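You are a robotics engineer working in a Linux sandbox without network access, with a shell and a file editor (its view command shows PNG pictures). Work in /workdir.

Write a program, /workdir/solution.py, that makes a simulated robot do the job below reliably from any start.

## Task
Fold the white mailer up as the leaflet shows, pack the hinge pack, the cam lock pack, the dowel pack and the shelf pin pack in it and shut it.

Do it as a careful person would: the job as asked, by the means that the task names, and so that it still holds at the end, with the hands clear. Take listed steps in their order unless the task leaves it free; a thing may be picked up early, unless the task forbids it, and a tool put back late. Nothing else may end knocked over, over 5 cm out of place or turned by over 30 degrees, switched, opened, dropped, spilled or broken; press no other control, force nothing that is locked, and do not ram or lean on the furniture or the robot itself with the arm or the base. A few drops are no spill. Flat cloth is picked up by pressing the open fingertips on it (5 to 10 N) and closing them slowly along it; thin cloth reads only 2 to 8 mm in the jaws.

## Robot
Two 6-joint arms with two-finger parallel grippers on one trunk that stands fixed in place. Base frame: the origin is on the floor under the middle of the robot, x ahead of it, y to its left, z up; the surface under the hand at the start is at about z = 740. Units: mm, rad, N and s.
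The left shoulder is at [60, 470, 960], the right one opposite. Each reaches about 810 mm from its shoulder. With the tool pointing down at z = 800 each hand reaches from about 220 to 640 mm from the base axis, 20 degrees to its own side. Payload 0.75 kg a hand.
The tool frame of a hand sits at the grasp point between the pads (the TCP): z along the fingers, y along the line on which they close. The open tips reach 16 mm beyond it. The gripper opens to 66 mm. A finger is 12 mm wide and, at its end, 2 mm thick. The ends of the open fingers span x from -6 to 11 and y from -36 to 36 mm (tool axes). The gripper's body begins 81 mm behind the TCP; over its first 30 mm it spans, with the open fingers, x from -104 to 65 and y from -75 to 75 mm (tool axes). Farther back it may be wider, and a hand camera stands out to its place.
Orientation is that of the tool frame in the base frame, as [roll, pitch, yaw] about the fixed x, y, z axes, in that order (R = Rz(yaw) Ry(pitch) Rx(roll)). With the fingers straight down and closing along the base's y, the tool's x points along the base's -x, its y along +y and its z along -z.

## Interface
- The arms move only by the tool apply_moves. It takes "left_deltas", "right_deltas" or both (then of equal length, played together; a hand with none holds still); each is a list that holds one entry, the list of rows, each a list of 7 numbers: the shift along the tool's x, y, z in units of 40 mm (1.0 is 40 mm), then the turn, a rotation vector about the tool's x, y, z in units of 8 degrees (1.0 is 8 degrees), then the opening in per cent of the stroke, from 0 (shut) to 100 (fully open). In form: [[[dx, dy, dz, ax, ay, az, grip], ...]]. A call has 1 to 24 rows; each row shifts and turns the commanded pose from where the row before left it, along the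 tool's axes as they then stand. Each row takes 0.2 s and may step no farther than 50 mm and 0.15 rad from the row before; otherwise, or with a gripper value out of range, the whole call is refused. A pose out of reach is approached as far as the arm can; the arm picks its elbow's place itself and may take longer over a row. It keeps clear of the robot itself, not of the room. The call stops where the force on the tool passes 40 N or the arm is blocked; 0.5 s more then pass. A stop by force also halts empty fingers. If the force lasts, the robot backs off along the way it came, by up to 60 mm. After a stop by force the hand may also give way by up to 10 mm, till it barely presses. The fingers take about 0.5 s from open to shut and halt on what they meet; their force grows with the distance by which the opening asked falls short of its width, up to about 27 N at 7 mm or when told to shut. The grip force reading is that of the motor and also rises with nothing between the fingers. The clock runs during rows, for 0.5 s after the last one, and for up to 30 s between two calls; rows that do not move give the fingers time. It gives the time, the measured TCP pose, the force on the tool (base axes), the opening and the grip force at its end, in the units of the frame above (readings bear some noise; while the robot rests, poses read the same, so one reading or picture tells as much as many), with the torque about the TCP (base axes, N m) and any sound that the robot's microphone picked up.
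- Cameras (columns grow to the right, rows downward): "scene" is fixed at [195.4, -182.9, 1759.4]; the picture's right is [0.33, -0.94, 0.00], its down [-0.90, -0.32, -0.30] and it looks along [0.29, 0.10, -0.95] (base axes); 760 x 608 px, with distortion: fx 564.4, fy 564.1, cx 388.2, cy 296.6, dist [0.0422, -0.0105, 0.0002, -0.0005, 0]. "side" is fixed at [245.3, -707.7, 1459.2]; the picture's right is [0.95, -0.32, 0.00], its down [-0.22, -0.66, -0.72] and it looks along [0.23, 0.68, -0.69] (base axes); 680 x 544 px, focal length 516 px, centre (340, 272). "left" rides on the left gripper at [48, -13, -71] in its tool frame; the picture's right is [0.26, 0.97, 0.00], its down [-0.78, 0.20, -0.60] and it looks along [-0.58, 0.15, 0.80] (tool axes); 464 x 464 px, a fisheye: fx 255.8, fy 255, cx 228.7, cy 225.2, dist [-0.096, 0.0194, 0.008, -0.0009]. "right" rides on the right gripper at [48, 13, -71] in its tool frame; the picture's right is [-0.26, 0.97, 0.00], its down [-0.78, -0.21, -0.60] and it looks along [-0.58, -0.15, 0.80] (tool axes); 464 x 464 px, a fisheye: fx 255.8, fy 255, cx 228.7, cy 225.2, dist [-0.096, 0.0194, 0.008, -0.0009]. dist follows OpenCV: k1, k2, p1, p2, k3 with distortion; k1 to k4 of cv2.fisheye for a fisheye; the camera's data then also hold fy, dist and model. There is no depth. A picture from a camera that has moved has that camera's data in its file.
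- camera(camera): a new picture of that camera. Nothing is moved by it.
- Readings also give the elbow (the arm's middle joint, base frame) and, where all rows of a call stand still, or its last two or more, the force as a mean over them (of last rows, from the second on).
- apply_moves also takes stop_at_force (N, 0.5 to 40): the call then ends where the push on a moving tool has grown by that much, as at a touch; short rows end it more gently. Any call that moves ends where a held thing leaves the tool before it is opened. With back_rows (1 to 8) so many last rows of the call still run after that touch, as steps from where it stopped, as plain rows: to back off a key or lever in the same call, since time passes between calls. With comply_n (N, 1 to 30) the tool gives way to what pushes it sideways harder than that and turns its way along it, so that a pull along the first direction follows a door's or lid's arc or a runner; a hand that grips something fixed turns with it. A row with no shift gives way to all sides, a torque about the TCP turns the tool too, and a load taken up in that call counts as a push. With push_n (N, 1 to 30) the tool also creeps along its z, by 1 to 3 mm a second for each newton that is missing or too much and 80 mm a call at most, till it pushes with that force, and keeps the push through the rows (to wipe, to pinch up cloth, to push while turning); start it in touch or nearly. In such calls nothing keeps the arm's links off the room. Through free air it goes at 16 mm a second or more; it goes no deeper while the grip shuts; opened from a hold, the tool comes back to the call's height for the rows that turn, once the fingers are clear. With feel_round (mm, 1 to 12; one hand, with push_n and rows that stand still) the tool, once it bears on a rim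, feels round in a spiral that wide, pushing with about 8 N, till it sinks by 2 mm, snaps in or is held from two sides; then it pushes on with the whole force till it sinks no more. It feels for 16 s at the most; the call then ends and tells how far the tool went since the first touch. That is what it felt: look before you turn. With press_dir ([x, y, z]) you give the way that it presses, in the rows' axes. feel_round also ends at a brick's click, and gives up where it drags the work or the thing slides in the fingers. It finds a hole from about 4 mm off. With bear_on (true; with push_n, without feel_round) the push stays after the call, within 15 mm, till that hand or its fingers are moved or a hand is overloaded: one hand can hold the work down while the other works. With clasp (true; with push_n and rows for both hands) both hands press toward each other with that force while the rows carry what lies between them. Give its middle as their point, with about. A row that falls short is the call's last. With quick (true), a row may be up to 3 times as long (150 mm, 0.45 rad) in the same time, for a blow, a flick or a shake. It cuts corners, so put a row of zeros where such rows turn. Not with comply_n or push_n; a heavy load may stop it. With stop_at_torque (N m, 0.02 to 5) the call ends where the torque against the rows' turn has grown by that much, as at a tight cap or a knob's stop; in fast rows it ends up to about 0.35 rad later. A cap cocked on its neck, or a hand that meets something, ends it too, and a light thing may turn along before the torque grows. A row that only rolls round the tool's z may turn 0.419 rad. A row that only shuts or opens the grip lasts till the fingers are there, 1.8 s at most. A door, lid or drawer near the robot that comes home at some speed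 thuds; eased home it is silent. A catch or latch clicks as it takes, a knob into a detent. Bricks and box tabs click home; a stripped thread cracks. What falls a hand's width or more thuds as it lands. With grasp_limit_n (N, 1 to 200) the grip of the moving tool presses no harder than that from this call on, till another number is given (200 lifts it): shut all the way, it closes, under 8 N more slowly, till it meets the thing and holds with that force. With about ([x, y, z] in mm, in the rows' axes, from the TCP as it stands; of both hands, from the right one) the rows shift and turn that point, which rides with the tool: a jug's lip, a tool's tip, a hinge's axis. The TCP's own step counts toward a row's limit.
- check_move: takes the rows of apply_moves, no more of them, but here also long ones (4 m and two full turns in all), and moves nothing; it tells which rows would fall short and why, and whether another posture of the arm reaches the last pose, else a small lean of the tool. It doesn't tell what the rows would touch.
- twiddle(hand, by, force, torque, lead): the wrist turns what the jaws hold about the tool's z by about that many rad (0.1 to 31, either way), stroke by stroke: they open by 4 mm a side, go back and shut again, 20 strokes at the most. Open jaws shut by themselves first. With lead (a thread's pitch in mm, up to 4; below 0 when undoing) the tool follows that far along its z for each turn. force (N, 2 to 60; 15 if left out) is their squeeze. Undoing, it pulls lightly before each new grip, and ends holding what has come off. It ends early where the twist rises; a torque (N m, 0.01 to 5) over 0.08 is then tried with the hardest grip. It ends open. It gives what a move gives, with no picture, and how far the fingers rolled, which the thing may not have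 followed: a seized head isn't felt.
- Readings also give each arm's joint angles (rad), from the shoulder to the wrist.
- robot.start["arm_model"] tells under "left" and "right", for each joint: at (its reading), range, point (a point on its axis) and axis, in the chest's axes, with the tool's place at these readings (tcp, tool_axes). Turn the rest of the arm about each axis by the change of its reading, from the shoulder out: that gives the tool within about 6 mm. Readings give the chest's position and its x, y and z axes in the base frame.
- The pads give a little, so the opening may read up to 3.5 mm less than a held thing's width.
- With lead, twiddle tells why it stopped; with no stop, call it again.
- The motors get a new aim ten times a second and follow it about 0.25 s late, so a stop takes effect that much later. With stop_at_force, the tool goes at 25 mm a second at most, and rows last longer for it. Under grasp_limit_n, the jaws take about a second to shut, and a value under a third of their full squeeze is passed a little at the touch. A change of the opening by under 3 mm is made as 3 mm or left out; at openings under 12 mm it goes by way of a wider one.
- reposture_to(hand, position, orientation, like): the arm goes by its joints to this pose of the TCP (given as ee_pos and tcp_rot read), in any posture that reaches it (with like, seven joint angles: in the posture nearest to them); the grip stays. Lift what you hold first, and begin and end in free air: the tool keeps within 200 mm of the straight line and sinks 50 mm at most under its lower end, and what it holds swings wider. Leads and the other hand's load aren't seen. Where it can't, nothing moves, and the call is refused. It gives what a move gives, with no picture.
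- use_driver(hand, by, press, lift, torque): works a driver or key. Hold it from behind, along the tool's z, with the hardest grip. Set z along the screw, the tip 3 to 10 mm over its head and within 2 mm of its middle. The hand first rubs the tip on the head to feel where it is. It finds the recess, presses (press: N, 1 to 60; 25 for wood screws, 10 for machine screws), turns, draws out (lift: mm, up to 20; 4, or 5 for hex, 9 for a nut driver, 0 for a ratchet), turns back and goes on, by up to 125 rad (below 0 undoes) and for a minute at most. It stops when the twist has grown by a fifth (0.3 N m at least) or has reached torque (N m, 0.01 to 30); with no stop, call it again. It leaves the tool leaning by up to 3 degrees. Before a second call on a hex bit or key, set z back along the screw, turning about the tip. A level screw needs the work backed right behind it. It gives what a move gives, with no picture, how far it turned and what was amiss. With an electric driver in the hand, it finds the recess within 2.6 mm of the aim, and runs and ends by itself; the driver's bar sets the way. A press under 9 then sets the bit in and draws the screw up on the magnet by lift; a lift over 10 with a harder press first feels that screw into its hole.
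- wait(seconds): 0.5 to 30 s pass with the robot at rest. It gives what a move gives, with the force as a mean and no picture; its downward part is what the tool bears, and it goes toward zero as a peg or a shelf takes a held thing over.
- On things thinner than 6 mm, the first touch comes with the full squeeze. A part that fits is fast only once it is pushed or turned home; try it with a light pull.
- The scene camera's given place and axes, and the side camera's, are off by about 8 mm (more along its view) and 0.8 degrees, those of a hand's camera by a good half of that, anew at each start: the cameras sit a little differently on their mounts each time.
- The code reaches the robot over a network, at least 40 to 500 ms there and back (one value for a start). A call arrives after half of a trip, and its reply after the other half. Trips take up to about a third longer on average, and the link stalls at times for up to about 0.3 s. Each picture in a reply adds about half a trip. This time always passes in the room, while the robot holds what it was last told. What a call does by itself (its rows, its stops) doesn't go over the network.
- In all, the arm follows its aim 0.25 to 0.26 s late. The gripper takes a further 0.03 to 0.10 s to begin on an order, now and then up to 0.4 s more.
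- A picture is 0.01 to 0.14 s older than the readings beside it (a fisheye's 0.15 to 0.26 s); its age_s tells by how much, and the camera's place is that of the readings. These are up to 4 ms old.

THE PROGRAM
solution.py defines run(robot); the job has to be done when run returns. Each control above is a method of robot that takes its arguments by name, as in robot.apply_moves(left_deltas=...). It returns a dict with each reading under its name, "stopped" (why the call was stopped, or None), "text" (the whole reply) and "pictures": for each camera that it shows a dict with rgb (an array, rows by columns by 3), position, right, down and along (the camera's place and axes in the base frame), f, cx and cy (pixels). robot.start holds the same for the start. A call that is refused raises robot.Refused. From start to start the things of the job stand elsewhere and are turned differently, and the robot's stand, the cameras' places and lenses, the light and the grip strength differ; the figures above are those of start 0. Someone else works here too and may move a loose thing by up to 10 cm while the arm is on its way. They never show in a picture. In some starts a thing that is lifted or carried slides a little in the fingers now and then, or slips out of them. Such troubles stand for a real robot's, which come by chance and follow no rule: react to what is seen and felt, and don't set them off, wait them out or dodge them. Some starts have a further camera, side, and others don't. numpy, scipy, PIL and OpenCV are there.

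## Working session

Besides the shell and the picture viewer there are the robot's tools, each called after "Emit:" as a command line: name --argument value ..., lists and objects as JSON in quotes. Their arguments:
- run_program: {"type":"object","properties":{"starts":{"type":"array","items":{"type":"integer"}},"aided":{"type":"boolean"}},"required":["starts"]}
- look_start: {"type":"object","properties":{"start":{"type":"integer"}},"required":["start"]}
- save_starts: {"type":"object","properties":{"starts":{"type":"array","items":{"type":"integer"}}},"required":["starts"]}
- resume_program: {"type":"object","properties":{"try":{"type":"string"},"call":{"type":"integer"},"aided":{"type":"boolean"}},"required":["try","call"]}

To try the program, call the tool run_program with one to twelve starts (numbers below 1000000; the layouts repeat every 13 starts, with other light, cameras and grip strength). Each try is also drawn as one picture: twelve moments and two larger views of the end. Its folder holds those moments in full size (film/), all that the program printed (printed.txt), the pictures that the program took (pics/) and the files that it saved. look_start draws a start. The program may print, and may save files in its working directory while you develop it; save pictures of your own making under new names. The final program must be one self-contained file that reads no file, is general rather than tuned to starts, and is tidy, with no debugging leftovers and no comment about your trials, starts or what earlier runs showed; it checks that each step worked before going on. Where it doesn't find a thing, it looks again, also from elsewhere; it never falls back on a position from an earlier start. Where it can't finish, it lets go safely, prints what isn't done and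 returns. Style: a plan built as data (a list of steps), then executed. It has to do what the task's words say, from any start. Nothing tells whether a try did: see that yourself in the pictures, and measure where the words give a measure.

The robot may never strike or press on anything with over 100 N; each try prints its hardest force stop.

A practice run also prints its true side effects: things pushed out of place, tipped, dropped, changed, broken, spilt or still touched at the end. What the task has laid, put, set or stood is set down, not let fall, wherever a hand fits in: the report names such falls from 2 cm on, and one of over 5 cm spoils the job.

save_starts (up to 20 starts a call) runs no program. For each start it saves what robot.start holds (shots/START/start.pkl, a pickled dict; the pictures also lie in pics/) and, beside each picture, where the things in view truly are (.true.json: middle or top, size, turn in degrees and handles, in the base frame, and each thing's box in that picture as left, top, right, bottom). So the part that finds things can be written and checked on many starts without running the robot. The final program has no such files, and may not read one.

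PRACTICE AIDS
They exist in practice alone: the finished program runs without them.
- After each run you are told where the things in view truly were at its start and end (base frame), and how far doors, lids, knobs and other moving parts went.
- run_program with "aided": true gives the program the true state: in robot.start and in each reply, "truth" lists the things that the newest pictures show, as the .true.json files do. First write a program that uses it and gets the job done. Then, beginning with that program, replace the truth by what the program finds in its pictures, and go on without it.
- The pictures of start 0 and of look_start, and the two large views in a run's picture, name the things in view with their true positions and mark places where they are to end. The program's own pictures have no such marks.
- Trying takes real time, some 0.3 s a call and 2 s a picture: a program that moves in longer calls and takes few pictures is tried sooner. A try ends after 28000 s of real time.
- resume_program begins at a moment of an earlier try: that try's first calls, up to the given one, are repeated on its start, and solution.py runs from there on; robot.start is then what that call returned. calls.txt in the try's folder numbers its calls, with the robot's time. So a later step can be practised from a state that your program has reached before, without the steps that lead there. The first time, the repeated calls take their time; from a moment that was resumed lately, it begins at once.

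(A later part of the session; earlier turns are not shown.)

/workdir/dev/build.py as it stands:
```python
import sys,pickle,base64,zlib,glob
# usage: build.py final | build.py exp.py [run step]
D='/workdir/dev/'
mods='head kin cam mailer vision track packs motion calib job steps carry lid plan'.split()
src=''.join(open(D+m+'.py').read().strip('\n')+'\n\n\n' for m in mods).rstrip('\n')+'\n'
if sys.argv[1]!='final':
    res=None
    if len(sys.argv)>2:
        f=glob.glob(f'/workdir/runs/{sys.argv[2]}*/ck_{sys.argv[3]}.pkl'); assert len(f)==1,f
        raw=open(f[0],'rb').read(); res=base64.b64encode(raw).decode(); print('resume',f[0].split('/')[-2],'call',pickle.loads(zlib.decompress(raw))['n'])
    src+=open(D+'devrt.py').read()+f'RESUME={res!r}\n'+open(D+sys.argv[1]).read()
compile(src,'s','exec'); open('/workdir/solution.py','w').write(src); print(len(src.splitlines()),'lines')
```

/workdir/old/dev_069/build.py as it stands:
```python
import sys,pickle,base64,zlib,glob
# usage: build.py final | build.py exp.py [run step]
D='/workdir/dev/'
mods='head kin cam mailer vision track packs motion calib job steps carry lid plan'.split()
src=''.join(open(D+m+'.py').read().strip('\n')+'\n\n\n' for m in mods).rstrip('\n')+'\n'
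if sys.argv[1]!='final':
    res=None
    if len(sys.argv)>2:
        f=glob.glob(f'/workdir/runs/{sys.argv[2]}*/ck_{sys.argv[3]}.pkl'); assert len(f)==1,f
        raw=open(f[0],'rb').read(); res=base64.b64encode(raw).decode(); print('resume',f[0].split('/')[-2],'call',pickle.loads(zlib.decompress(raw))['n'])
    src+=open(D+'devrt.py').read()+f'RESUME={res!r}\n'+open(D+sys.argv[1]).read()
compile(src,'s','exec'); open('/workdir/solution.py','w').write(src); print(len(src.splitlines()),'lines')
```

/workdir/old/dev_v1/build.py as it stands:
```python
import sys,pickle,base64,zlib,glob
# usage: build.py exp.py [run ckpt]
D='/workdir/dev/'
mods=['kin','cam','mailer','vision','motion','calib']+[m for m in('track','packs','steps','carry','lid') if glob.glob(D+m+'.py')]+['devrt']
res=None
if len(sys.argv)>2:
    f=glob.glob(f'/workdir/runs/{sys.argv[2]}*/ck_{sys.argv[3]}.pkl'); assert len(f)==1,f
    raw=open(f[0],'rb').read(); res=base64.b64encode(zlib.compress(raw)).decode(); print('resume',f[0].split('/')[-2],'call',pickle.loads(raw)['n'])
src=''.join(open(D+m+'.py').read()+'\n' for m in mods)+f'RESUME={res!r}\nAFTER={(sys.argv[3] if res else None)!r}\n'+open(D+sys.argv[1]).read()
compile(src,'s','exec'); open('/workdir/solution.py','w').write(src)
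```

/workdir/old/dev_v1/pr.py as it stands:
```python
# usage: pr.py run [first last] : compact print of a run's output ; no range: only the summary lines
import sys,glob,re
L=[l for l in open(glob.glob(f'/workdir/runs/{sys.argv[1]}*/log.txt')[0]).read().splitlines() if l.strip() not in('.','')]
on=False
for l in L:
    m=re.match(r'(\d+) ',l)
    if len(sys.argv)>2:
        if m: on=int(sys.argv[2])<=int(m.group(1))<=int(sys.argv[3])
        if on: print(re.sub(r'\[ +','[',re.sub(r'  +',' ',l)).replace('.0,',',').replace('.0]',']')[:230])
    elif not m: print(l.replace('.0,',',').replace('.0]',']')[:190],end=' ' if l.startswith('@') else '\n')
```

Emit:
resume_program --try "069_start16" --call 223 --aided true

```text
start 16: the program ran to its end; ended at 763 s after 76 calls; force stops 0; side effects: none; picture: runs/072_start16/film.png
truly, at the start (base frame, mm): white mailer middle [356.0, -56.0, 741.0], turned -76.0 degrees; hinge pack middle [509.0, 297.0, 751.0], turned -142.0 degrees; white mailer inside top [360.0, -55.0, 743.0], turned -76.0 degrees; cam lock pack middle [251.0, 288.0, 749.0], turned -109.0 degrees; dowel pack middle [251.0, -309.0, 749.0], turned 49.0 degrees; shelf pin pack middle [547.0, -317.0, 748.0], turned -9.0 degrees; white mailer right outer wall middle [386.0, -180.0, 741.0], turned to -0.0 degrees (shut 90.0, open 0.0); white mailer right wall top middle [394.0, -212.0, 741.0], turned to 0.0 degrees (shut 90.0, open 0.0); white mailer right inner wall middle [402.0, -243.0, 741.0], turned to 0.0 degrees (shut 90.0, open 0.0); white mailer right front ear middle [302.0, -192.0, 741.0], turned to -0.0 degrees (shut 90.0, open 0.0); white mailer right back ear middle [467.0, -152.0, 741.0], turned to 0.0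 degrees (shut 90.0, open 0.0); white mailer front wall middle [272.0, -76.0, 741.0], turned to 0.0 degrees (shut 90.0, open 0.0); white mailer back wall middle [439.0, -35.0, 741.0], turned to -0.0 degrees (shut 90.0, open 0.0); white mailer right lid wing middle [548.0, -120.0, 741.0], turned to 0.0 degrees (shut 90.0, open 0.0); white mailer left wall top middle [317.0, 101.0, 741.0], turned to 0.0 degrees (shut 90.0, open 0.0); white mailer left inner wall middle [310.0, 132.0, 741.0], turned to 0.0 degrees (shut 90.0, open 0.0)
truly, at the end (base frame, mm): white mailer middle [374.0, 2.0, 741.0], turned -90.0 degrees; hinge pack middle [519.0, 383.0, 751.0], turned -130.0 degrees; white mailer inside top [378.0, 2.0, 743.0], turned -90.0 degrees; cam lock pack middle [276.0, 421.0, 749.0], turned -139.0 degrees; dowel pack middle [277.0, -422.0, 749.0], turned 19.0 degrees; shelf pin pack middle [547.0, -317.0, 748.0], turned -9.0 degrees; white mailer left lid wing middle [421.0, 110.0, 856.0], turned to 0.1 degrees (shut 90.0, open 0.0); white mailer right lid wing middle [421.0, -107.0, 856.0], turned to -0.2 degrees (shut 90.0, open 0.0); white mailer left wall top middle [374.0, 97.0, 801.0], turned to 90.2 degrees (shut 90.0, open 0.0); white mailer right wall top middle [373.0, -93.0, 801.0], turned to 90.1 degrees (shut 90.0, open 0.0); white mailer left outer wall middle [374.0, 100.0, 771.0], turned to 89.5 degrees (shut 90.0, open 0.0); white mailer right outer wall middle [373.0, -97.0, 771.0], turned to 89.5 degrees (shut 90.0, open 0.0); white mailer left inner wall middle [374.0, 93.0, 771.0], turned to 89.1 degrees (shut 90.0, open 0.0); white mailer right inner wall middle [373.0, -90.0, 771.0], turned to 89.2 degrees (shut 90.0, open 0.0); white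 mailer tuck flap middle [409.0, 2.0, 935.0], turned to 0.1 degrees (shut 90.0, open 0.0); white mailer lid middle [421.0, 2.0, 855.0], turned to 7.5 degrees (shut 90.0, open 0.0)
truly, parts that move: white mailer right outer wall turns from 90 (shut) to 0 (open) degrees: -0 at the start, -0 to 90.4 on the way, 89.5 at the end; white mailer right wall top turns from 90 (shut) to 0 (open) degrees: 0 at the start, 0 to 98.1 on the way, 90.1 at the end; white mailer right inner wall turns from 90 (shut) to 0 (open) degrees: 0 at the start, 0 to 109.3 on the way, 89.2 at the end; white mailer right front ear turns from 90 (shut) to 0 (open) degrees: -0 at the start, -0 to 90 on the way, 89.5 at the end; white mailer right back ear turns from 90 (shut) to 0 (open) degrees: 0 at the start, 0 to 91.3 on the way, 89.6 at the end; white mailer front wall turns from 90 (shut) to 0 (open) degrees: 0 at the start, 0 to 90.4 on the way, 90.4 at the end; white mailer back wall turns from 90 (shut) to 0 (open) degrees: -0 at the start, -0 to 91.3 on the way, 90.9 at the end; white mailer right lid wing turns from 90 (shut) to 0 (open) degrees: 0 at the start, -0.2 to 0.9 on the way, -0.2 at the end
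@9 roll the right side wall: call 299, 762 s, attempts 2
```

```bash
cd /workdir; python3 dev/pr.py 072 274 360 | grep -v "draw back\|let go\|the mailer\|front wall\|bear down" | sed -E 's/ (lbe|lfe|li|lo|lt|back|front|rbe|rfe|lid)=[0-9]+//g' | cut -c1-150 | head -36
```

```text
== 072_start16
275 behind the side flap | r [130 -9 50] e[0 -1 0] F[-1 1 4] o46 M[366 1 741] -90 t0 ri=33 ro=41 rt=87
278 roll | r [107 -6 54] e[-1 2 4] F[5 -2 2] o46 M[367 2 741] -89 t0 ri=32 ro=62 rt=82
279 roll | r [92 -8 54] e[-2 0 3] F[5 -2 2] o42 M[367 2 741] -89 t0 ri=31 ro=74 rt=78
280 roll | r [85 -8 55] e[-1 0 1] F[4 -2 1] o32 M[367 2 742] -89 t0 ri=29 ro=88 rt=72
281 roll | r [91 -13 53] e[1 -5 -6] F[1 0 2] o46 M[367 2 742] -89 t0 ri=30 ro=74 rt=80
284 down the inner wall | r [76 -8 15] e[-3 0 2] F[1 -1 2] o42 M[373 11 741] -90 t0 ri=62 ro=88 rt=89
285 squeeze | r [95 -8 16] e[0 0 3] F[-4 3 0] o8 M[373 1 742] -89 t0 ri=109 ro=90 rt=71
 [286] ['heard: click, click']
286 stroke | r [98 -10 3] e[2 -2 -1] F[0 -1 12] o9 M[372 -2 741] -90 t0 ri=97 ro=90 rt=84
287 open | r [94 -7 7] e[1 1 1] F[3 -1 2] o22 M[374 2 741] -90 t0 ri=96 ro=90 rt=84
288 off the wall | r [91 -23 86] e[2 1 1] F[1 0 -3] o36 M[374 2 741] -90 t0 ri=96 ro=90 rt=84
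290 over the wall | r [96 -11 92] e[1 1 1] F[-4 3 -2] o0 M[374 2 741] -90 t0 ri=96 ro=90 rt=84
291 press the wall home | r [95 -11 72] e[0 1 0] F[0 1 2] o0 M[374 2 741] -90 t0 ri=96 ro=90 rt=84
292 press the wall home | r [97 -11 63] e[2 1 -1] F[1 0 2] o0 M[374 2 741] -90 t0 ri=96 ro=90 rt=84
293 press the wall home | r [96 -11 61] e[1 1 -1] F[-1 2 12] o0 M[374 2 741] -90 t0 ri=95 ro=90 rt=84
294 press the wall home | r [96 -11 61] e[1 1 -1] F[-1 4 22] o0 M[374 2 741] -90 t0 ri=90 ro=90 rt=89
295 away | r [250 -29 152] e[0 1 2] F[-2 4 -1] o0 M[374 2 741] -90 t0 ri=89 ro=90 rt=90
 see 299 c0.62 M(374 1 -90) off(0 -1 0.1)/8/90 ro=89/90 rt=91/90 ri=90/89
@9 roll the right side wall: call 299, 762 s, attempts 2
```

```bash
cd /workdir; python3 dev/build.py whole.py
```

```text
1952 lines
```

Emit:
run_program --starts '[33,34,35,36,37,38,39,40,41,42]' --aided true

```text
start 33: the program ran to its end; ended at 1114 s after 418 calls; force stops 1, the hardest at 40 N; side effects: none; picture: runs/073_start33/film.png
truly, at the start (base frame, mm): white mailer middle [331.0, -77.0, 741.0], turned -79.0 degrees; hinge pack middle [374.0, 339.0, 751.0], turned 109.0 degrees; white mailer inside top [335.0, -76.0, 743.0], turned -79.0 degrees; cam lock pack middle [455.0, 289.0, 749.0], turned 99.0 degrees; dowel pack middle [312.0, -379.0, 749.0], turned -11.0 degrees; shelf pin pack middle [449.0, -321.0, 748.0], turned -158.0 degrees; white mailer right outer wall middle [356.0, -203.0, 741.0], turned to -0.0 degrees (shut 90.0, open 0.0); white mailer right wall top middle [362.0, -235.0, 741.0], turned to 0.0 degrees (shut 90.0, open 0.0); white mailer right back ear middle [437.0, -178.0, 741.0], turned to 0.0 degrees (shut 90.0, open 0.0); white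 mailer right inner wall middle [369.0, -267.0, 741.0], turned to 0.0 degrees (shut 90.0, open 0.0); white mailer right front ear middle [271.0, -211.0, 741.0], turned to -0.0 degrees (shut 90.0, open 0.0); white mailer back wall middle [415.0, -60.0, 741.0], turned to -0.0 degrees (shut 90.0, open 0.0); white mailer front wall middle [247.0, -94.0, 741.0], turned to 0.0 degrees (shut 90.0, open 0.0); white mailer right lid wing middle [520.0, -150.0, 741.0], turned to 0.0 degrees (shut 90.0, open 0.0); white mailer lid middle [498.0, -44.0, 741.0], turned to -0.0 degrees (shut 90.0, open 0.0); white mailer left wall top middle [299.0, 80.0, 741.0], turned to 0.0 degrees (shut 90.0, open 0.0)
truly, at the end (base frame, mm): white mailer middle [377.0, 4.0, 741.0], turned -90.0 degrees; white mailer inside top [381.0, 4.0, 743.0], turned -90.0 degrees; dowel pack middle [381.0, 31.0, 774.0], turned 180.0 degrees; shelf pin pack middle [384.0, -27.0, 769.0], turned 0.0 degrees; white mailer right wall top middle [378.0, -91.0, 801.0], turned to 89.9 degrees (shut 90.0, open 0.0); white mailer left wall top middle [377.0, 100.0, 801.0], turned to 90.2 degrees (shut 90.0, open 0.0); white mailer right outer wall middle [378.0, -94.0, 771.0], turned to 89.5 degrees (shut 90.0, open 0.0); white mailer right front ear middle [346.0, -91.0, 770.0], turned to 89.5 degrees (shut 90.0, open 0.0); white mailer left outer wall middle [377.0, 103.0, 771.0], turned to 89.5 degrees (shut 90.0, open 0.0); white mailer left front ear middle [345.0, 99.0, 770.0], turned to 89.5 degrees (shut 90.0, open 0.0); white mailer right inner wall middle [378.0, -87.0, 772.0], turned to 89.4 degrees (shut 90.0, open 0.0); white mailer left inner wall middle [377.0, 96.0, 771.0], turned to 89.1 degrees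 (shut 90.0, open 0.0); white mailer right lid wing middle [378.0, -79.0, 777.0], turned to 98.2 degrees (shut 90.0, open 0.0); white mailer right back ear middle [409.0, -91.0, 769.0], turned to 89.5 degrees (shut 90.0, open 0.0); white mailer left lid wing middle [378.0, 90.0, 777.0], turned to 95.1 degrees (shut 90.0, open 0.0); white mailer left back ear middle [408.0, 100.0, 769.0], turned to 89.5 degrees (shut 90.0, open 0.0)
truly, parts that move: white mailer right outer wall turns from 90 (shut) to 0 (open) degrees: -0 at the start, -0 to 90.4 on the way, 89.5 at the end; white mailer right wall top turns from 90 (shut) to 0 (open) degrees: 0 at the start, 0 to 99.2 on the way, 89.9 at the end; white mailer right back ear turns from 90 (shut) to 0 (open) degrees: 0 at the start, -1.2 to 136.1 on the way, 89.5 at the end; white mailer right inner wall turns from 90 (shut) to 0 (open) degrees: 0 at the start, 0 to 107 on the way, 89.4 at the end; white mailer right front ear turns from 90 (shut) to 0 (open) degrees: -0 at the start, -20.2 to 136.9 on the way, 89.5 at the end; white mailer back wall turns from 90 (shut) to 0 (open) degrees: -0 at the start, -0 to 91.3 on the way, 91.1 at the end; white mailer front wall turns from 90 (shut) to 0 (open) degrees: 0 at the start, 0 to 143.6 on the way, 89.3 at the end; white mailer right lid wing turns from 90 (shut) to 0 (open) degrees: 0 at the start, 0 to 166.8 on the way, 98.2 at the end
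@18 press the lid shut: call 418, 1113 s, attempts 1

start 34: the program ran to its end; ended at 1280 s after 400 calls; force stops 0; side effects: none; picture: runs/073_start34/film.png
truly, at the start (base frame, mm): white mailer middle [311.0, 79.0, 741.0], turned -127.0 degrees; hinge pack middle [431.0, 451.0, 751.0], turned -54.0 degrees; white mailer inside top [314.0, 77.0, 743.0], turned -127.0 degrees; cam lock pack middle [458.0, 341.0, 749.0], turned 115.0 degrees; dowel pack middle [369.0, -223.0, 749.0], turned 82.0 degrees; shelf pin pack middle [522.0, -258.0, 748.0], turned 5.0 degrees; white mailer right back ear middle [307.0, -67.0, 741.0], turned to 0.0 degrees (shut 90.0, open 0.0); white mailer right wall top middle [215.0, -50.0, 741.0], turned to 0.0 degrees (shut 90.0, open 0.0); white mailer right outer wall middle [234.0, -24.0, 741.0], turned to -0.0 degrees (shut 90.0, open 0.0); white mailer right inner wall middle [195.0, -76.0, 741.0], turned to 0.0 degrees (shut 90.0, open 0.0); white mailer right lid wing middle [383.0, -110.0, 741.0], turned to 0.0 degrees (shut 90.0, open 0.0); white mailer left inner wall middle [426.0, 234.0, 741.0], turned to 0.0 degrees (shut 90.0, open 0.0); white mailer left wall top middle [406.0, 208.0, 741.0], turned to 0.0 degrees (shut 90.0, open 0.0); white mailer left front ear middle [314.0, 226.0, 741.0], turned to -0.0 degrees (shut 90.0, open 0.0); white mailer left outer wall middle [387.0, 182.0, 741.0], turned to -0.0 degrees (shut 90.0, open 0.0); white mailer back wall middle [380.0, 28.0, 741.0], turned to -0.0 degrees (shut 90.0, open 0.0)
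truly, at the end (base frame, mm): white mailer middle [372.0, 2.0, 741.0], turned -90.0 degrees; hinge pack middle [375.0, 31.0, 754.0], turned 179.0 degrees; white mailer inside top [376.0, 2.0, 743.0], turned -90.0 degrees; cam lock pack middle [376.0, -30.0, 752.0], turned -1.0 degrees; dowel pack middle [374.0, 32.0, 774.0], turned 1.0 degrees; shelf pin pack middle [378.0, -29.0, 769.0], turned -1.0 degrees; white mailer right wall top middle [373.0, -94.0, 800.0], turned to 91.4 degrees (shut 90.0, open 0.0); white mailer left wall top middle [372.0, 97.0, 800.0], turned to 90.6 degrees (shut 90.0, open 0.0); white mailer right outer wall middle [373.0, -97.0, 771.0], turned to 89.5 degrees (shut 90.0, open 0.0); white mailer right front ear middle [341.0, -94.0, 770.0], turned to 89.5 degrees (shut 90.0, open 0.0); white mailer left outer wall middle [372.0, 100.0, 771.0], turned to 89.5 degrees (shut 90.0, open 0.0); white mailer right inner wall middle [373.0, -90.0, 771.0], turned to 87.9 degrees (shut 90.0, open 0.0); white mailer left front ear middle [340.0, 97.0, 770.0], turned to 89.5 degrees (shut 90.0, open 0.0); white mailer right lid wing middle [373.0, -83.0, 777.0], turned to 96.5 degrees (shut 90.0, open 0.0); white mailer left inner wall middle [372.0, 93.0, 771.0], turned to 88.7 degrees (shut 90.0, open 0.0); white mailer right back ear middle [404.0, -93.0, 769.0], turned to 89.5 degrees (shut 90.0, open 0.0)
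truly, parts that move: white mailer right back ear turns from 90 (shut) to 0 (open) degrees: 0 at the start, -1 to 138.9 on the way, 89.5 at the end; white mailer right wall top turns from 90 (shut) to 0 (open) degrees: 0 at the start, 0 to 98 on the way, 91.4 at the end; white mailer right outer wall turns from 90 (shut) to 0 (open) degrees: -0 at the start, -0 to 90.4 on the way, 89.5 at the end; white mailer right inner wall turns from 90 (shut) to 0 (open) degrees: 0 at the start, 0 to 106.5 on the way, 87.9 at the end; white mailer right lid wing turns from 90 (shut) to 0 (open) degrees: 0 at the start, -1.4 to 165.1 on the way, 96.5 at the end; white mailer left inner wall turns from 90 (shut) to 0 (open) degrees: 0 at the start, 0 to 113 on the way, 88.7 at the end; white mailer left wall top turns from 90 (shut) to 0 (open) degrees: 0 at the start, -0.8 to 98 on the way, 90.6 at the end; white mailer left front ear turns from 90 (shut) to 0 (open) degrees: -0 at the start, -36.6 to 137.2 on the way, 89.5 at the end
@18 press the lid shut: call 400, 1278 s, attempts 1

start 35: the program ran to its end; ended at 1097 s after 389 calls; force stops 0; side effects: none; picture: runs/073_start35/film.png
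truly, at the start (base frame, mm): white mailer middle [355.0, 50.0, 741.0], turned -94.0 degrees; hinge pack middle [574.0, 369.0, 751.0], turned -149.0 degrees; white mailer inside top [359.0, 50.0, 743.0], turned -94.0 degrees; cam lock pack middle [477.0, 402.0, 749.0], turned 91.0 degrees; dowel pack middle [315.0, -303.0, 749.0], turned 132.0 degrees; shelf pin pack middle [462.0, -208.0, 748.0], turned 160.0 degrees; white mailer left wall top middle [367.0, 210.0, 741.0], turned to 0.0 degrees (shut 90.0, open 0.0); white mailer left outer wall middle [365.0, 178.0, 741.0], turned to -0.0 degrees (shut 90.0, open 0.0); white mailer left inner wall middle [369.0, 243.0, 741.0], turned to 0.0 degrees (shut 90.0, open 0.0); white mailer left front ear middle [280.0, 176.0, 741.0], turned to -0.0 degrees (shut 90.0, open 0.0); white mailer right front ear middle [262.0, -64.0, 741.0], turned to -0.0 degrees (shut 90.0, open 0.0); white mailer left back ear middle [448.0, 163.0, 741.0], turned to 0.0 degrees (shut 90.0, open 0.0); white mailer right wall top middle [344.0, -111.0, 741.0], turned to 0.0 degrees (shut 90.0, open 0.0); white mailer right outer wall middle [346.0, -78.0, 741.0], turned to -0.0 degrees (shut 90.0, open 0.0); white mailer right inner wall middle [342.0, -143.0, 741.0], turned to 0.0 degrees (shut 90.0, open 0.0); white mailer front wall middle [270.0, 56.0, 741.0], turned to 0.0 degrees (shut 90.0, open 0.0)
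truly, at the end (base frame, mm): white mailer middle [385.0, 3.0, 741.0], turned -90.0 degrees; hinge pack middle [385.0, 30.0, 754.0], turned 180.0 degrees; white mailer inside top [389.0, 3.0, 743.0], turned -90.0 degrees; cam lock pack middle [390.0, -28.0, 752.0], turned 1.0 degrees; dowel pack middle [386.0, 27.0, 774.0], turned -1.0 degrees; shelf pin pack middle [387.0, -29.0, 769.0], turned -1.0 degrees; white mailer left wall top middle [386.0, 98.0, 801.0], turned to 90.2 degrees (shut 90.0, open 0.0); white mailer right wall top middle [385.0, -92.0, 801.0], turned to 90.4 degrees (shut 90.0, open 0.0); white mailer right outer wall middle [385.0, -96.0, 771.0], turned to 89.5 degrees (shut 90.0, open 0.0); white mailer left outer wall middle [386.0, 101.0, 771.0], turned to 89.5 degrees (shut 90.0, open 0.0); white mailer right front ear middle [353.0, -92.0, 770.0], turned to 89.5 degrees (shut 90.0, open 0.0); white mailer left front ear middle [354.0, 98.0, 770.0], turned to 89.5 degrees (shut 90.0, open 0.0); white mailer left inner wall middle [386.0, 94.0, 771.0], turned to 89.1 degrees (shut 90.0, open 0.0); white mailer right inner wall middle [385.0, -89.0, 771.0], turned to 88.9 degrees (shut 90.0, open 0.0); white mailer right lid wing middle [385.0, -83.0, 777.0], turned to 93.8 degrees (shut 90.0, open 0.0); white mailer left lid wing middle [386.0, 87.0, 777.0], turned to 96.6 degrees (shut 90.0, open 0.0)
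truly, parts that move: white mailer left wall top turns from 90 (shut) to 0 (open) degrees: 0 at the start, -0.8 to 98.4 on the way, 90.2 at the end; white mailer left outer wall turns from 90 (shut) to 0 (open) degrees: -0 at the start, -0.4 to 90.4 on the way, 89.5 at the end; white mailer left inner wall turns from 90 (shut) to 0 (open) degrees: 0 at the start, 0 to 109.8 on the way, 89.1 at the end; white mailer left front ear turns from 90 (shut) to 0 (open) degrees: -0 at the start, -39 to 137.4 on the way, 89.5 at the end; white mailer right front ear turns from 90 (shut) to 0 (open) degrees: -0 at the start, -13.3 to 138.5 on the way, 89.5 at the end; white mailer left back ear turns from 90 (shut) to 0 (open) degrees: 0 at the start, -7.6 to 134.1 on the way, 89.5 at the end; white mailer right wall top turns from 90 (shut) to 0 (open) degrees: 0 at the start, 0 to 99 on the way, 90.4 at the end; white mailer right outer wall turns from 90 (shut) to 0 (open) degrees: -0 at the start, -0 to 90.4 on the way, 89.5 at the end
@18 press the lid shut: call 389, 1096 s, attempts 1

start 36: the program ran to its end; ended at 1077 s after 401 calls; force stops 0; side effects: none; picture: runs/073_start36/film.png
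truly, at the start (base frame, mm): white mailer middle [369.0, 10.0, 741.0], turned -57.0 degrees; hinge pack middle [669.0, 235.0, 751.0], turned -156.0 degrees; white mailer inside top [372.0, 12.0, 743.0], turned -57.0 degrees; cam lock pack middle [550.0, 311.0, 749.0], turned -87.0 degrees; dowel pack middle [435.0, -266.0, 749.0], turned 14.0 degrees; shelf pin pack middle [444.0, -342.0, 748.0], turned -43.0 degrees; white mailer right front ear middle [362.0, -137.0, 741.0], turned to -0.0 degrees (shut 90.0, open 0.0); white mailer right wall top middle [456.0, -126.0, 741.0], turned to 0.0 degrees (shut 90.0, open 0.0); white mailer right outer wall middle [438.0, -98.0, 741.0], turned to -0.0 degrees (shut 90.0, open 0.0); white mailer right inner wall middle [473.0, -153.0, 741.0], turned to 0.0 degrees (shut 90.0, open 0.0); white mailer front wall middle [297.0, -36.0, 741.0], turned to 0.0 degrees (shut 90.0, open 0.0); white mailer right back ear middle [505.0, -45.0, 741.0], turned to 0.0 degrees (shut 90.0, open 0.0); white mailer back wall middle [441.0, 56.0, 741.0], turned to -0.0 degrees (shut 90.0, open 0.0); white mailer right lid wing middle [572.0, 11.0, 741.0], turned to 0.0 degrees (shut 90.0, open 0.0); white mailer left front ear middle [233.0, 65.0, 741.0], turned to -0.0 degrees (shut 90.0, open 0.0); white mailer lid middle [512.0, 102.0, 741.0], turned to -0.0 degrees (shut 90.0, open 0.0)
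truly, at the end (base frame, mm): white mailer middle [383.0, 7.0, 741.0], turned -90.0 degrees; hinge pack middle [385.0, 31.0, 754.0], turned -180.0 degrees; white mailer inside top [387.0, 7.0, 743.0], turned -90.0 degrees; cam lock pack middle [385.0, -25.0, 752.0], turned 180.0 degrees; dowel pack middle [387.0, 31.0, 774.0], turned 2.0 degrees; white mailer right wall top middle [383.0, -88.0, 800.0], turned to 92.0 degrees (shut 90.0, open 0.0); white mailer left wall top middle [382.0, 102.0, 800.0], turned to 90.9 degrees (shut 90.0, open 0.0); white mailer right outer wall middle [383.0, -91.0, 771.0], turned to 89.5 degrees (shut 90.0, open 0.0); white mailer right front ear middle [351.0, -88.0, 770.0], turned to 89.5 degrees (shut 90.0, open 0.0); white mailer left outer wall middle [382.0, 106.0, 771.0], turned to 89.5 degrees (shut 90.0, open 0.0); white mailer left front ear middle [350.0, 102.0, 770.0], turned to 89.5 degrees (shut 90.0, open 0.0); white mailer right inner wall middle [383.0, -84.0, 771.0], turned to 87.3 degrees (shut 90.0, open 0.0); white mailer left inner wall middle [382.0, 99.0, 771.0], turned to 88.5 degrees (shut 90.0, open 0.0); white mailer right lid wing middle [383.0, -77.0, 777.0], turned to 97.9 degrees (shut 90.0, open 0.0); white mailer left lid wing middle [382.0, 92.0, 777.0], turned to 96.7 degrees (shut 90.0, open 0.0); white mailer right back ear middle [414.0, -88.0, 769.0], turned to 89.5 degrees (shut 90.0, open 0.0)
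truly, parts that move: white mailer right front ear turns from 90 (shut) to 0 (open) degrees: -0 at the start, -20.5 to 139.9 on the way, 89.5 at the end; white mailer right wall top turns from 90 (shut) to 0 (open) degrees: 0 at the start, 0 to 98 on the way, 92 at the end; white mailer right outer wall turns from 90 (shut) to 0 (open) degrees: -0 at the start, -0 to 90.4 on the way, 89.5 at the end; white mailer right inner wall turns from 90 (shut) to 0 (open) degrees: 0 at the start, 0 to 106.2 on the way, 87.3 at the end; white mailer front wall turns from 90 (shut) to 0 (open) degrees: 0 at the start, 0 to 143.7 on the way, 89.2 at the end; white mailer right back ear turns from 90 (shut) to 0 (open) degrees: 0 at the start, -1 to 139.6 on the way, 89.5 at the end; white mailer back wall turns from 90 (shut) to 0 (open) degrees: -0 at the start, -0 to 91.3 on the way, 91.2 at the end; white mailer right lid wing turns from 90 (shut) to 0 (open) degrees: 0 at the start, -1 to 166.5 on the way, 97.9 at the end
@18 press the lid shut: call 401, 1076 s, attempts 1

start 37: the program ran to its end; ended at 1241 s after 409 calls; force stops 0; side effects: none; picture: runs/073_start37/film.png
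truly, at the start (base frame, mm): white mailer middle [318.0, 57.0, 741.0], turned -115.0 degrees; hinge pack middle [585.0, 295.0, 751.0], turned -37.0 degrees; white mailer inside top [322.0, 55.0, 743.0], turned -115.0 degrees; cam lock pack middle [372.0, 356.0, 749.0], turned 152.0 degrees; dowel pack middle [240.0, -283.0, 749.0], turned 128.0 degrees; shelf pin pack middle [572.0, -230.0, 748.0], turned -81.0 degrees; white mailer right wall top middle [250.0, -89.0, 741.0], turned to 0.0 degrees (shut 90.0, open 0.0); white mailer right outer wall middle [264.0, -59.0, 741.0], turned to -0.0 degrees (shut 90.0, open 0.0); white mailer right inner wall middle [236.0, -118.0, 741.0], turned to 0.0 degrees (shut 90.0, open 0.0); white mailer right back ear middle [344.0, -87.0, 741.0], turned to 0.0 degrees (shut 90.0, open 0.0); white mailer right front ear middle [190.0, -15.0, 741.0], turned to -0.0 degrees (shut 90.0, open 0.0); white mailer left wall top middle [386.0, 203.0, 741.0], turned to 0.0 degrees (shut 90.0, open 0.0); white mailer left inner wall middle [400.0, 232.0, 741.0], turned to 0.0 degrees (shut 90.0, open 0.0); white mailer left outer wall middle [372.0, 173.0, 741.0], turned to -0.0 degrees (shut 90.0, open 0.0); white mailer left front ear middle [292.0, 202.0, 741.0], turned to -0.0 degrees (shut 90.0, open 0.0); white mailer right lid wing middle [427.0, -114.0, 741.0], turned to 0.0 degrees (shut 90.0, open 0.0)
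truly, at the end (base frame, mm): white mailer middle [378.0, 3.0, 741.0], turned -90.0 degrees; hinge pack middle [383.0, 31.0, 754.0], turned 1.0 degrees; white mailer inside top [382.0, 3.0, 743.0], turned -90.0 degrees; cam lock pack middle [380.0, -27.0, 752.0], turned 1.0 degrees; dowel pack middle [382.0, 30.0, 774.0], turned -1.0 degrees; shelf pin pack middle [382.0, -23.0, 769.0], turned -180.0 degrees; white mailer right wall top middle [379.0, -92.0, 801.0], turned to 90.4 degrees (shut 90.0, open 0.0); white mailer left wall top middle [378.0, 98.0, 801.0], turned to 90.0 degrees (shut 90.0, open 0.0); white mailer right outer wall middle [379.0, -95.0, 771.0], turned to 89.5 degrees (shut 90.0, open 0.0); white mailer right front ear middle [347.0, -92.0, 770.0], turned to 89.5 degrees (shut 90.0, open 0.0); white mailer left outer wall middle [378.0, 102.0, 771.0], turned to 89.5 degrees (shut 90.0, open 0.0); white mailer left front ear middle [346.0, 98.0, 770.0], turned to 89.5 degrees (shut 90.0, open 0.0); white mailer right inner wall middle [379.0, -88.0, 771.0], turned to 88.9 degrees (shut 90.0, open 0.0); white mailer left inner wall middle [378.0, 95.0, 772.0], turned to 89.3 degrees (shut 90.0, open 0.0); white mailer right lid wing middle [379.0, -82.0, 777.0], turned to 94.8 degrees (shut 90.0, open 0.0); white mailer left lid wing middle [378.0, 89.0, 777.0], turned to 94.1 degrees (shut 90.0, open 0.0)
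truly, parts that move: white mailer right wall top turns from 90 (shut) to 0 (open) degrees: 0 at the start, 0 to 99.3 on the way, 90.4 at the end; white mailer right outer wall turns from 90 (shut) to 0 (open) degrees: -0 at the start, -0 to 90.4 on the way, 89.5 at the end; white mailer right inner wall turns from 90 (shut) to 0 (open) degrees: 0 at the start, 0 to 107.9 on the way, 88.9 at the end; white mailer right back ear turns from 90 (shut) to 0 (open) degrees: 0 at the start, -1.1 to 129.4 on the way, 89.5 at the end; white mailer right front ear turns from 90 (shut) to 0 (open) degrees: -0 at the start, -16.5 to 139 on the way, 89.5 at the end; white mailer left wall top turns from 90 (shut) to 0 (open) degrees: 0 at the start, -0.9 to 98 on the way, 90 at the end; white mailer left inner wall turns from 90 (shut) to 0 (open) degrees: 0 at the start, 0 to 109.9 on the way, 89.3 at the end; white mailer left outer wall turns from 90 (shut) to 0 (open) degrees: -0 at the start, -0.2 to 90.4 on the way, 89.5 at the end
@18 press the lid shut: call 409, 1238 s, attempts 1

start 38: the program ran to its end; ended at 1123 s after 404 calls; force stops 1, the hardest at 40 N; side effects: none; picture: runs/073_start38/film.png
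truly, at the start (base frame, mm): white mailer middle [334.0, -58.0, 741.0], turned -102.0 degrees; hinge pack middle [334.0, 317.0, 751.0], turned -4.0 degrees; white mailer inside top [338.0, -59.0, 743.0], turned -102.0 degrees; cam lock pack middle [534.0, 303.0, 749.0], turned 19.0 degrees; dowel pack middle [509.0, -427.0, 749.0], turned -140.0 degrees; shelf pin pack middle [469.0, -291.0, 748.0], turned 36.0 degrees; white mailer right back ear middle [392.0, -193.0, 741.0], turned to 0.0 degrees (shut 90.0, open 0.0); white mailer right outer wall middle [307.0, -184.0, 741.0], turned to -0.0 degrees (shut 90.0, open 0.0); white mailer right wall top middle [300.0, -216.0, 741.0], turned to 0.0 degrees (shut 90.0, open 0.0); white mailer right inner wall middle [294.0, -247.0, 741.0], turned to 0.0 degrees (shut 90.0, open 0.0); white mailer right lid wing middle [479.0, -201.0, 741.0], turned to 0.0 degrees (shut 90.0, open 0.0); white mailer back wall middle [419.0, -77.0, 741.0], turned to -0.0 degrees (shut 90.0, open 0.0); white mailer left inner wall middle [375.0, 130.0, 741.0], turned to 0.0 degrees (shut 90.0, open 0.0); white mailer left wall top middle [368.0, 99.0, 741.0], turned to 0.0 degrees (shut 90.0, open 0.0); white mailer right front ear middle [226.0, -158.0, 741.0], turned to -0.0 degrees (shut 90.0, open 0.0); white mailer left outer wall middle [361.0, 67.0, 741.0], turned to -0.0 degrees (shut 90.0, open 0.0)
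truly, at the end (base frame, mm): white mailer middle [372.0, 1.0, 741.0], turned -90.0 degrees; hinge pack middle [374.0, 28.0, 754.0], turned 180.0 degrees; cam lock pack middle [375.0, -32.0, 752.0], turned 0.0 degrees; dowel pack middle [374.0, 26.0, 774.0], turned -1.0 degrees; shelf pin pack middle [372.0, -33.0, 769.0], turned -179.0 degrees; white mailer right wall top middle [372.0, -94.0, 801.0], turned to 89.4 degrees (shut 90.0, open 0.0); white mailer left wall top middle [372.0, 96.0, 800.0], turned to 91.1 degrees (shut 90.0, open 0.0); white mailer right outer wall middle [372.0, -98.0, 771.0], turned to 89.5 degrees (shut 90.0, open 0.0); white mailer left outer wall middle [372.0, 99.0, 771.0], turned to 89.5 degrees (shut 90.0, open 0.0); white mailer right inner wall middle [372.0, -91.0, 772.0], turned to 89.9 degrees (shut 90.0, open 0.0); white mailer left inner wall middle [372.0, 92.0, 771.0], turned to 88.2 degrees (shut 90.0, open 0.0); white mailer right lid wing middle [372.0, -84.0, 778.0], turned to 96.4 degrees (shut 90.0, open 0.0); white mailer left lid wing middle [372.0, 86.0, 778.0], turned to 94.6 degrees (shut 90.0, open 0.0); white mailer right back ear middle [403.0, -94.0, 769.0], turned to 89.5 degrees (shut 90.0, open 0.0); white mailer lid middle [372.0, 1.0, 799.0], turned to 90.1 degrees (shut 90.0, open 0.0); white mailer tuck flap middle [318.0, 1.0, 772.0], turned to 89.5 degrees (shut 90.0, open 0.0)
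truly, parts that move: white mailer right back ear turns from 90 (shut) to 0 (open) degrees: 0 at the start, -1 to 133.1 on the way, 89.5 at the end; white mailer right outer wall turns from 90 (shut) to 0 (open) degrees: -0 at the start, -0 to 90.5 on the way, 89.5 at the end; white mailer right wall top turns from 90 (shut) to 0 (open) degrees: 0 at the start, 0 to 98 on the way, 89.4 at the end; white mailer right inner wall turns from 90 (shut) to 0 (open) degrees: 0 at the start, 0 to 110.2 on the way, 89.9 at the end; white mailer right lid wing turns from 90 (shut) to 0 (open) degrees: 0 at the start, 0 to 163.6 on the way, 96.4 at the end; white mailer back wall turns from 90 (shut) to 0 (open) degrees: -0 at the start, -0 to 91.3 on the way, 91.1 at the end; white mailer left inner wall turns from 90 (shut) to 0 (open) degrees: 0 at the start, 0 to 109 on the way, 88.2 at the end; white mailer left wall top turns from 90 (shut) to 0 (open) degrees: 0 at the start, -0.9 to 97.4 on the way, 91.1 at the end
@18 press the lid shut: call 404, 1121 s, attempts 1

start 39: the program ran to its end; ended at 1271 s after 473 calls; force stops 0; side effects: none; picture: runs/073_start39/film.png
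truly, at the start (base frame, mm): white mailer middle [339.0, -84.0, 741.0], turned -121.0 degrees; hinge pack middle [683.0, 164.0, 751.0], turned 13.0 degrees; white mailer inside top [342.0, -86.0, 743.0], turned -121.0 degrees; cam lock pack middle [479.0, 331.0, 749.0], turned 121.0 degrees; dowel pack middle [385.0, -405.0, 749.0], turned -13.0 degrees; shelf pin pack middle [567.0, -364.0, 748.0], turned 8.0 degrees; white mailer left front ear middle [329.0, 62.0, 741.0], turned to -0.0 degrees (shut 90.0, open 0.0); white mailer left wall top middle [423.0, 53.0, 741.0], turned to 0.0 degrees (shut 90.0, open 0.0); white mailer left inner wall middle [440.0, 81.0, 741.0], turned to 0.0 degrees (shut 90.0, open 0.0); white mailer left outer wall middle [406.0, 25.0, 741.0], turned to -0.0 degrees (shut 90.0, open 0.0); white mailer front wall middle [266.0, -39.0, 741.0], turned to 0.0 degrees (shut 90.0, open 0.0); white mailer left back ear middle [474.0, -26.0, 741.0], turned to 0.0 degrees (shut 90.0, open 0.0); white mailer right back ear middle [348.0, -231.0, 741.0], turned to 0.0 degrees (shut 90.0, open 0.0); white mailer right outer wall middle [272.0, -193.0, 741.0], turned to -0.0 degrees (shut 90.0, open 0.0); white mailer right lid wing middle [428.0, -266.0, 741.0], turned to 0.0 degrees (shut 90.0, open 0.0); white mailer back wall middle [412.0, -129.0, 741.0], turned to -0.0 degrees (shut 90.0, open 0.0)
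truly, at the end (base frame, mm): white mailer middle [357.0, 0.0, 741.0], turned -85.0 degrees; hinge pack middle [360.0, 29.0, 754.0], turned 5.0 degrees; white mailer inside top [361.0, 1.0, 743.0], turned -85.0 degrees; cam lock pack middle [355.0, -32.0, 752.0], turned 5.0 degrees; dowel pack middle [356.0, 30.0, 774.0], turned -178.0 degrees; shelf pin pack middle [361.0, -31.0, 769.0], turned 4.0 degrees; white mailer right wall top middle [365.0, -94.0, 801.0], turned to 90.4 degrees (shut 90.0, open 0.0); white mailer left wall top middle [349.0, 95.0, 801.0], turned to 84.4 degrees (shut 90.0, open 0.0); white mailer right outer wall middle [365.0, -98.0, 771.0], turned to 89.5 degrees (shut 90.0, open 0.0); white mailer left outer wall middle [349.0, 99.0, 771.0], turned to 89.6 degrees (shut 90.0, open 0.0); white mailer left front ear middle [317.0, 93.0, 770.0], turned to 89.5 degrees (shut 90.0, open 0.0); white mailer right front ear middle [333.0, -97.0, 770.0], turned to 89.5 degrees (shut 90.0, open 0.0); white mailer left inner wall middle [349.0, 92.0, 772.0], turned to 94.8 degrees (shut 90.0, open 0.0); white mailer right inner wall middle [364.0, -91.0, 771.0], turned to 88.9 degrees (shut 90.0, open 0.0); white mailer right lid wing middle [364.0, -85.0, 777.0], turned to 92.7 degrees (shut 90.0, open 0.0); white mailer left lid wing middle [350.0, 83.0, 777.0], turned to 101.6 degrees (shut 90.0, open 0.0)
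truly, parts that move: white mailer left front ear turns from 90 (shut) to 0 (open) degrees: -0 at the start, -40.6 to 141.5 on the way, 89.5 at the end; white mailer left wall top turns from 90 (shut) to 0 (open) degrees: 0 at the start, -0.9 to 94.4 on the way, 84.4 at the end; white mailer left inner wall turns from 90 (shut) to 0 (open) degrees: 0 at the start, 0 to 109.4 on the way, 94.8 at the end; white mailer left outer wall turns from 90 (shut) to 0 (open) degrees: -0 at the start, -0.2 to 90.5 on the way, 89.6 at the end; white mailer front wall turns from 90 (shut) to 0 (open) degrees: 0 at the start, 0 to 143.6 on the way, 89.2 at the end; white mailer left back ear turns from 90 (shut) to 0 (open) degrees: 0 at the start, -6.8 to 136.7 on the way, 89.5 at the end; white mailer right back ear turns from 90 (shut) to 0 (open) degrees: 0 at the start, -1 to 132 on the way, 89.5 at the end; white mailer right outer wall turns from 90 (shut) to 0 (open) degrees: -0 at the start, -0 to 90.4 on the way, 89.5 at the end
@18 press the lid shut: call 473, 1270 s, attempts 1

start 40: the program ran to its end; ended at 1251 s after 400 calls; force stops 0; side effects: none; picture: runs/073_start40/film.png
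truly, at the start (base frame, mm): white mailer middle [302.0, 1.0, 741.0], turned -111.0 degrees; hinge pack middle [290.0, 371.0, 751.0], turned -83.0 degrees; white mailer inside top [306.0, 0.0, 743.0], turned -111.0 degrees; cam lock pack middle [456.0, 302.0, 749.0], turned 85.0 degrees; dowel pack middle [433.0, -359.0, 749.0], turned 56.0 degrees; shelf pin pack middle [510.0, -232.0, 748.0], turned -66.0 degrees; white mailer left inner wall middle [372.0, 181.0, 741.0], turned to 0.0 degrees (shut 90.0, open 0.0); white mailer left wall top middle [361.0, 151.0, 741.0], turned to 0.0 degrees (shut 90.0, open 0.0); white mailer left outer wall middle [349.0, 120.0, 741.0], turned to -0.0 degrees (shut 90.0, open 0.0); white mailer left front ear middle [267.0, 144.0, 741.0], turned to -0.0 degrees (shut 90.0, open 0.0); white mailer left back ear middle [425.0, 82.0, 741.0], turned to 0.0 degrees (shut 90.0, open 0.0); white mailer right back ear middle [337.0, -141.0, 741.0], turned to 0.0 degrees (shut 90.0, open 0.0); white mailer right outer wall middle [256.0, -118.0, 741.0], turned to -0.0 degrees (shut 90.0, open 0.0); white mailer back wall middle [382.0, -30.0, 741.0], turned to -0.0 degrees (shut 90.0, open 0.0); white mailer right lid wing middle [422.0, -162.0, 741.0], turned to 0.0 degrees (shut 90.0, open 0.0); white mailer right wall top middle [244.0, -149.0, 741.0], turned to 0.0 degrees (shut 90.0, open 0.0)
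truly, at the end (base frame, mm): white mailer middle [371.0, -1.0, 741.0], turned -90.0 degrees; hinge pack middle [373.0, 28.0, 754.0], turned 179.0 degrees; white mailer inside top [375.0, -1.0, 743.0], turned -90.0 degrees; cam lock pack middle [374.0, -31.0, 752.0], turned -180.0 degrees; dowel pack middle [372.0, 27.0, 774.0], turned 180.0 degrees; shelf pin pack middle [368.0, -29.0, 769.0], turned 179.0 degrees; white mailer left wall top middle [371.0, 95.0, 801.0], turned to 89.5 degrees (shut 90.0, open 0.0); white mailer right wall top middle [371.0, -96.0, 801.0], turned to 89.6 degrees (shut 90.0, open 0.0); white mailer left outer wall middle [371.0, 98.0, 771.0], turned to 89.5 degrees (shut 90.0, open 0.0); white mailer right outer wall middle [371.0, -99.0, 771.0], turned to 89.5 degrees (shut 90.0, open 0.0); white mailer left front ear middle [339.0, 95.0, 770.0], turned to 89.5 degrees (shut 90.0, open 0.0); white mailer right front ear middle [339.0, -96.0, 770.0], turned to 89.5 degrees (shut 90.0, open 0.0); white mailer left inner wall middle [371.0, 91.0, 772.0], turned to 89.8 degrees (shut 90.0, open 0.0); white mailer right inner wall middle [371.0, -92.0, 772.0], turned to 89.7 degrees (shut 90.0, open 0.0); white mailer left lid wing middle [372.0, 84.0, 777.0], turned to 95.6 degrees (shut 90.0, open 0.0); white mailer right lid wing middle [371.0, -87.0, 777.0], turned to 92.8 degrees (shut 90.0, open 0.0)
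truly, parts that move: white mailer left inner wall turns from 90 (shut) to 0 (open) degrees: 0 at the start, 0 to 109.9 on the way, 89.8 at the end; white mailer left wall top turns from 90 (shut) to 0 (open) degrees: 0 at the start, -0.8 to 98.1 on the way, 89.5 at the end; white mailer left outer wall turns from 90 (shut) to 0 (open) degrees: -0 at the start, -0.3 to 90.4 on the way, 89.5 at the end; white mailer left front ear turns from 90 (shut) to 0 (open) degrees: -0 at the start, -37.7 to 136.7 on the way, 89.5 at the end; white mailer left back ear turns from 90 (shut) to 0 (open) degrees: 0 at the start, -8 to 131.3 on the way, 89.5 at the end; white mailer right back ear turns from 90 (shut) to 0 (open) degrees: 0 at the start, -1.1 to 132.3 on the way, 89.5 at the end; white mailer right outer wall turns from 90 (shut) to 0 (open) degrees: -0 at the start, -0 to 90.4 on the way, 89.5 at the end; white mailer back wall turns from 90 (shut) to 0 (open) degrees: -0 at the start, -0 to 91.3 on the way, 90.9 at the end
@18 press the lid shut: call 400, 1248 s, attempts 1

start 41: the program ran to its end; ended at 1101 s after 404 calls; force stops 0; side effects: none; picture: runs/073_start41/film.png
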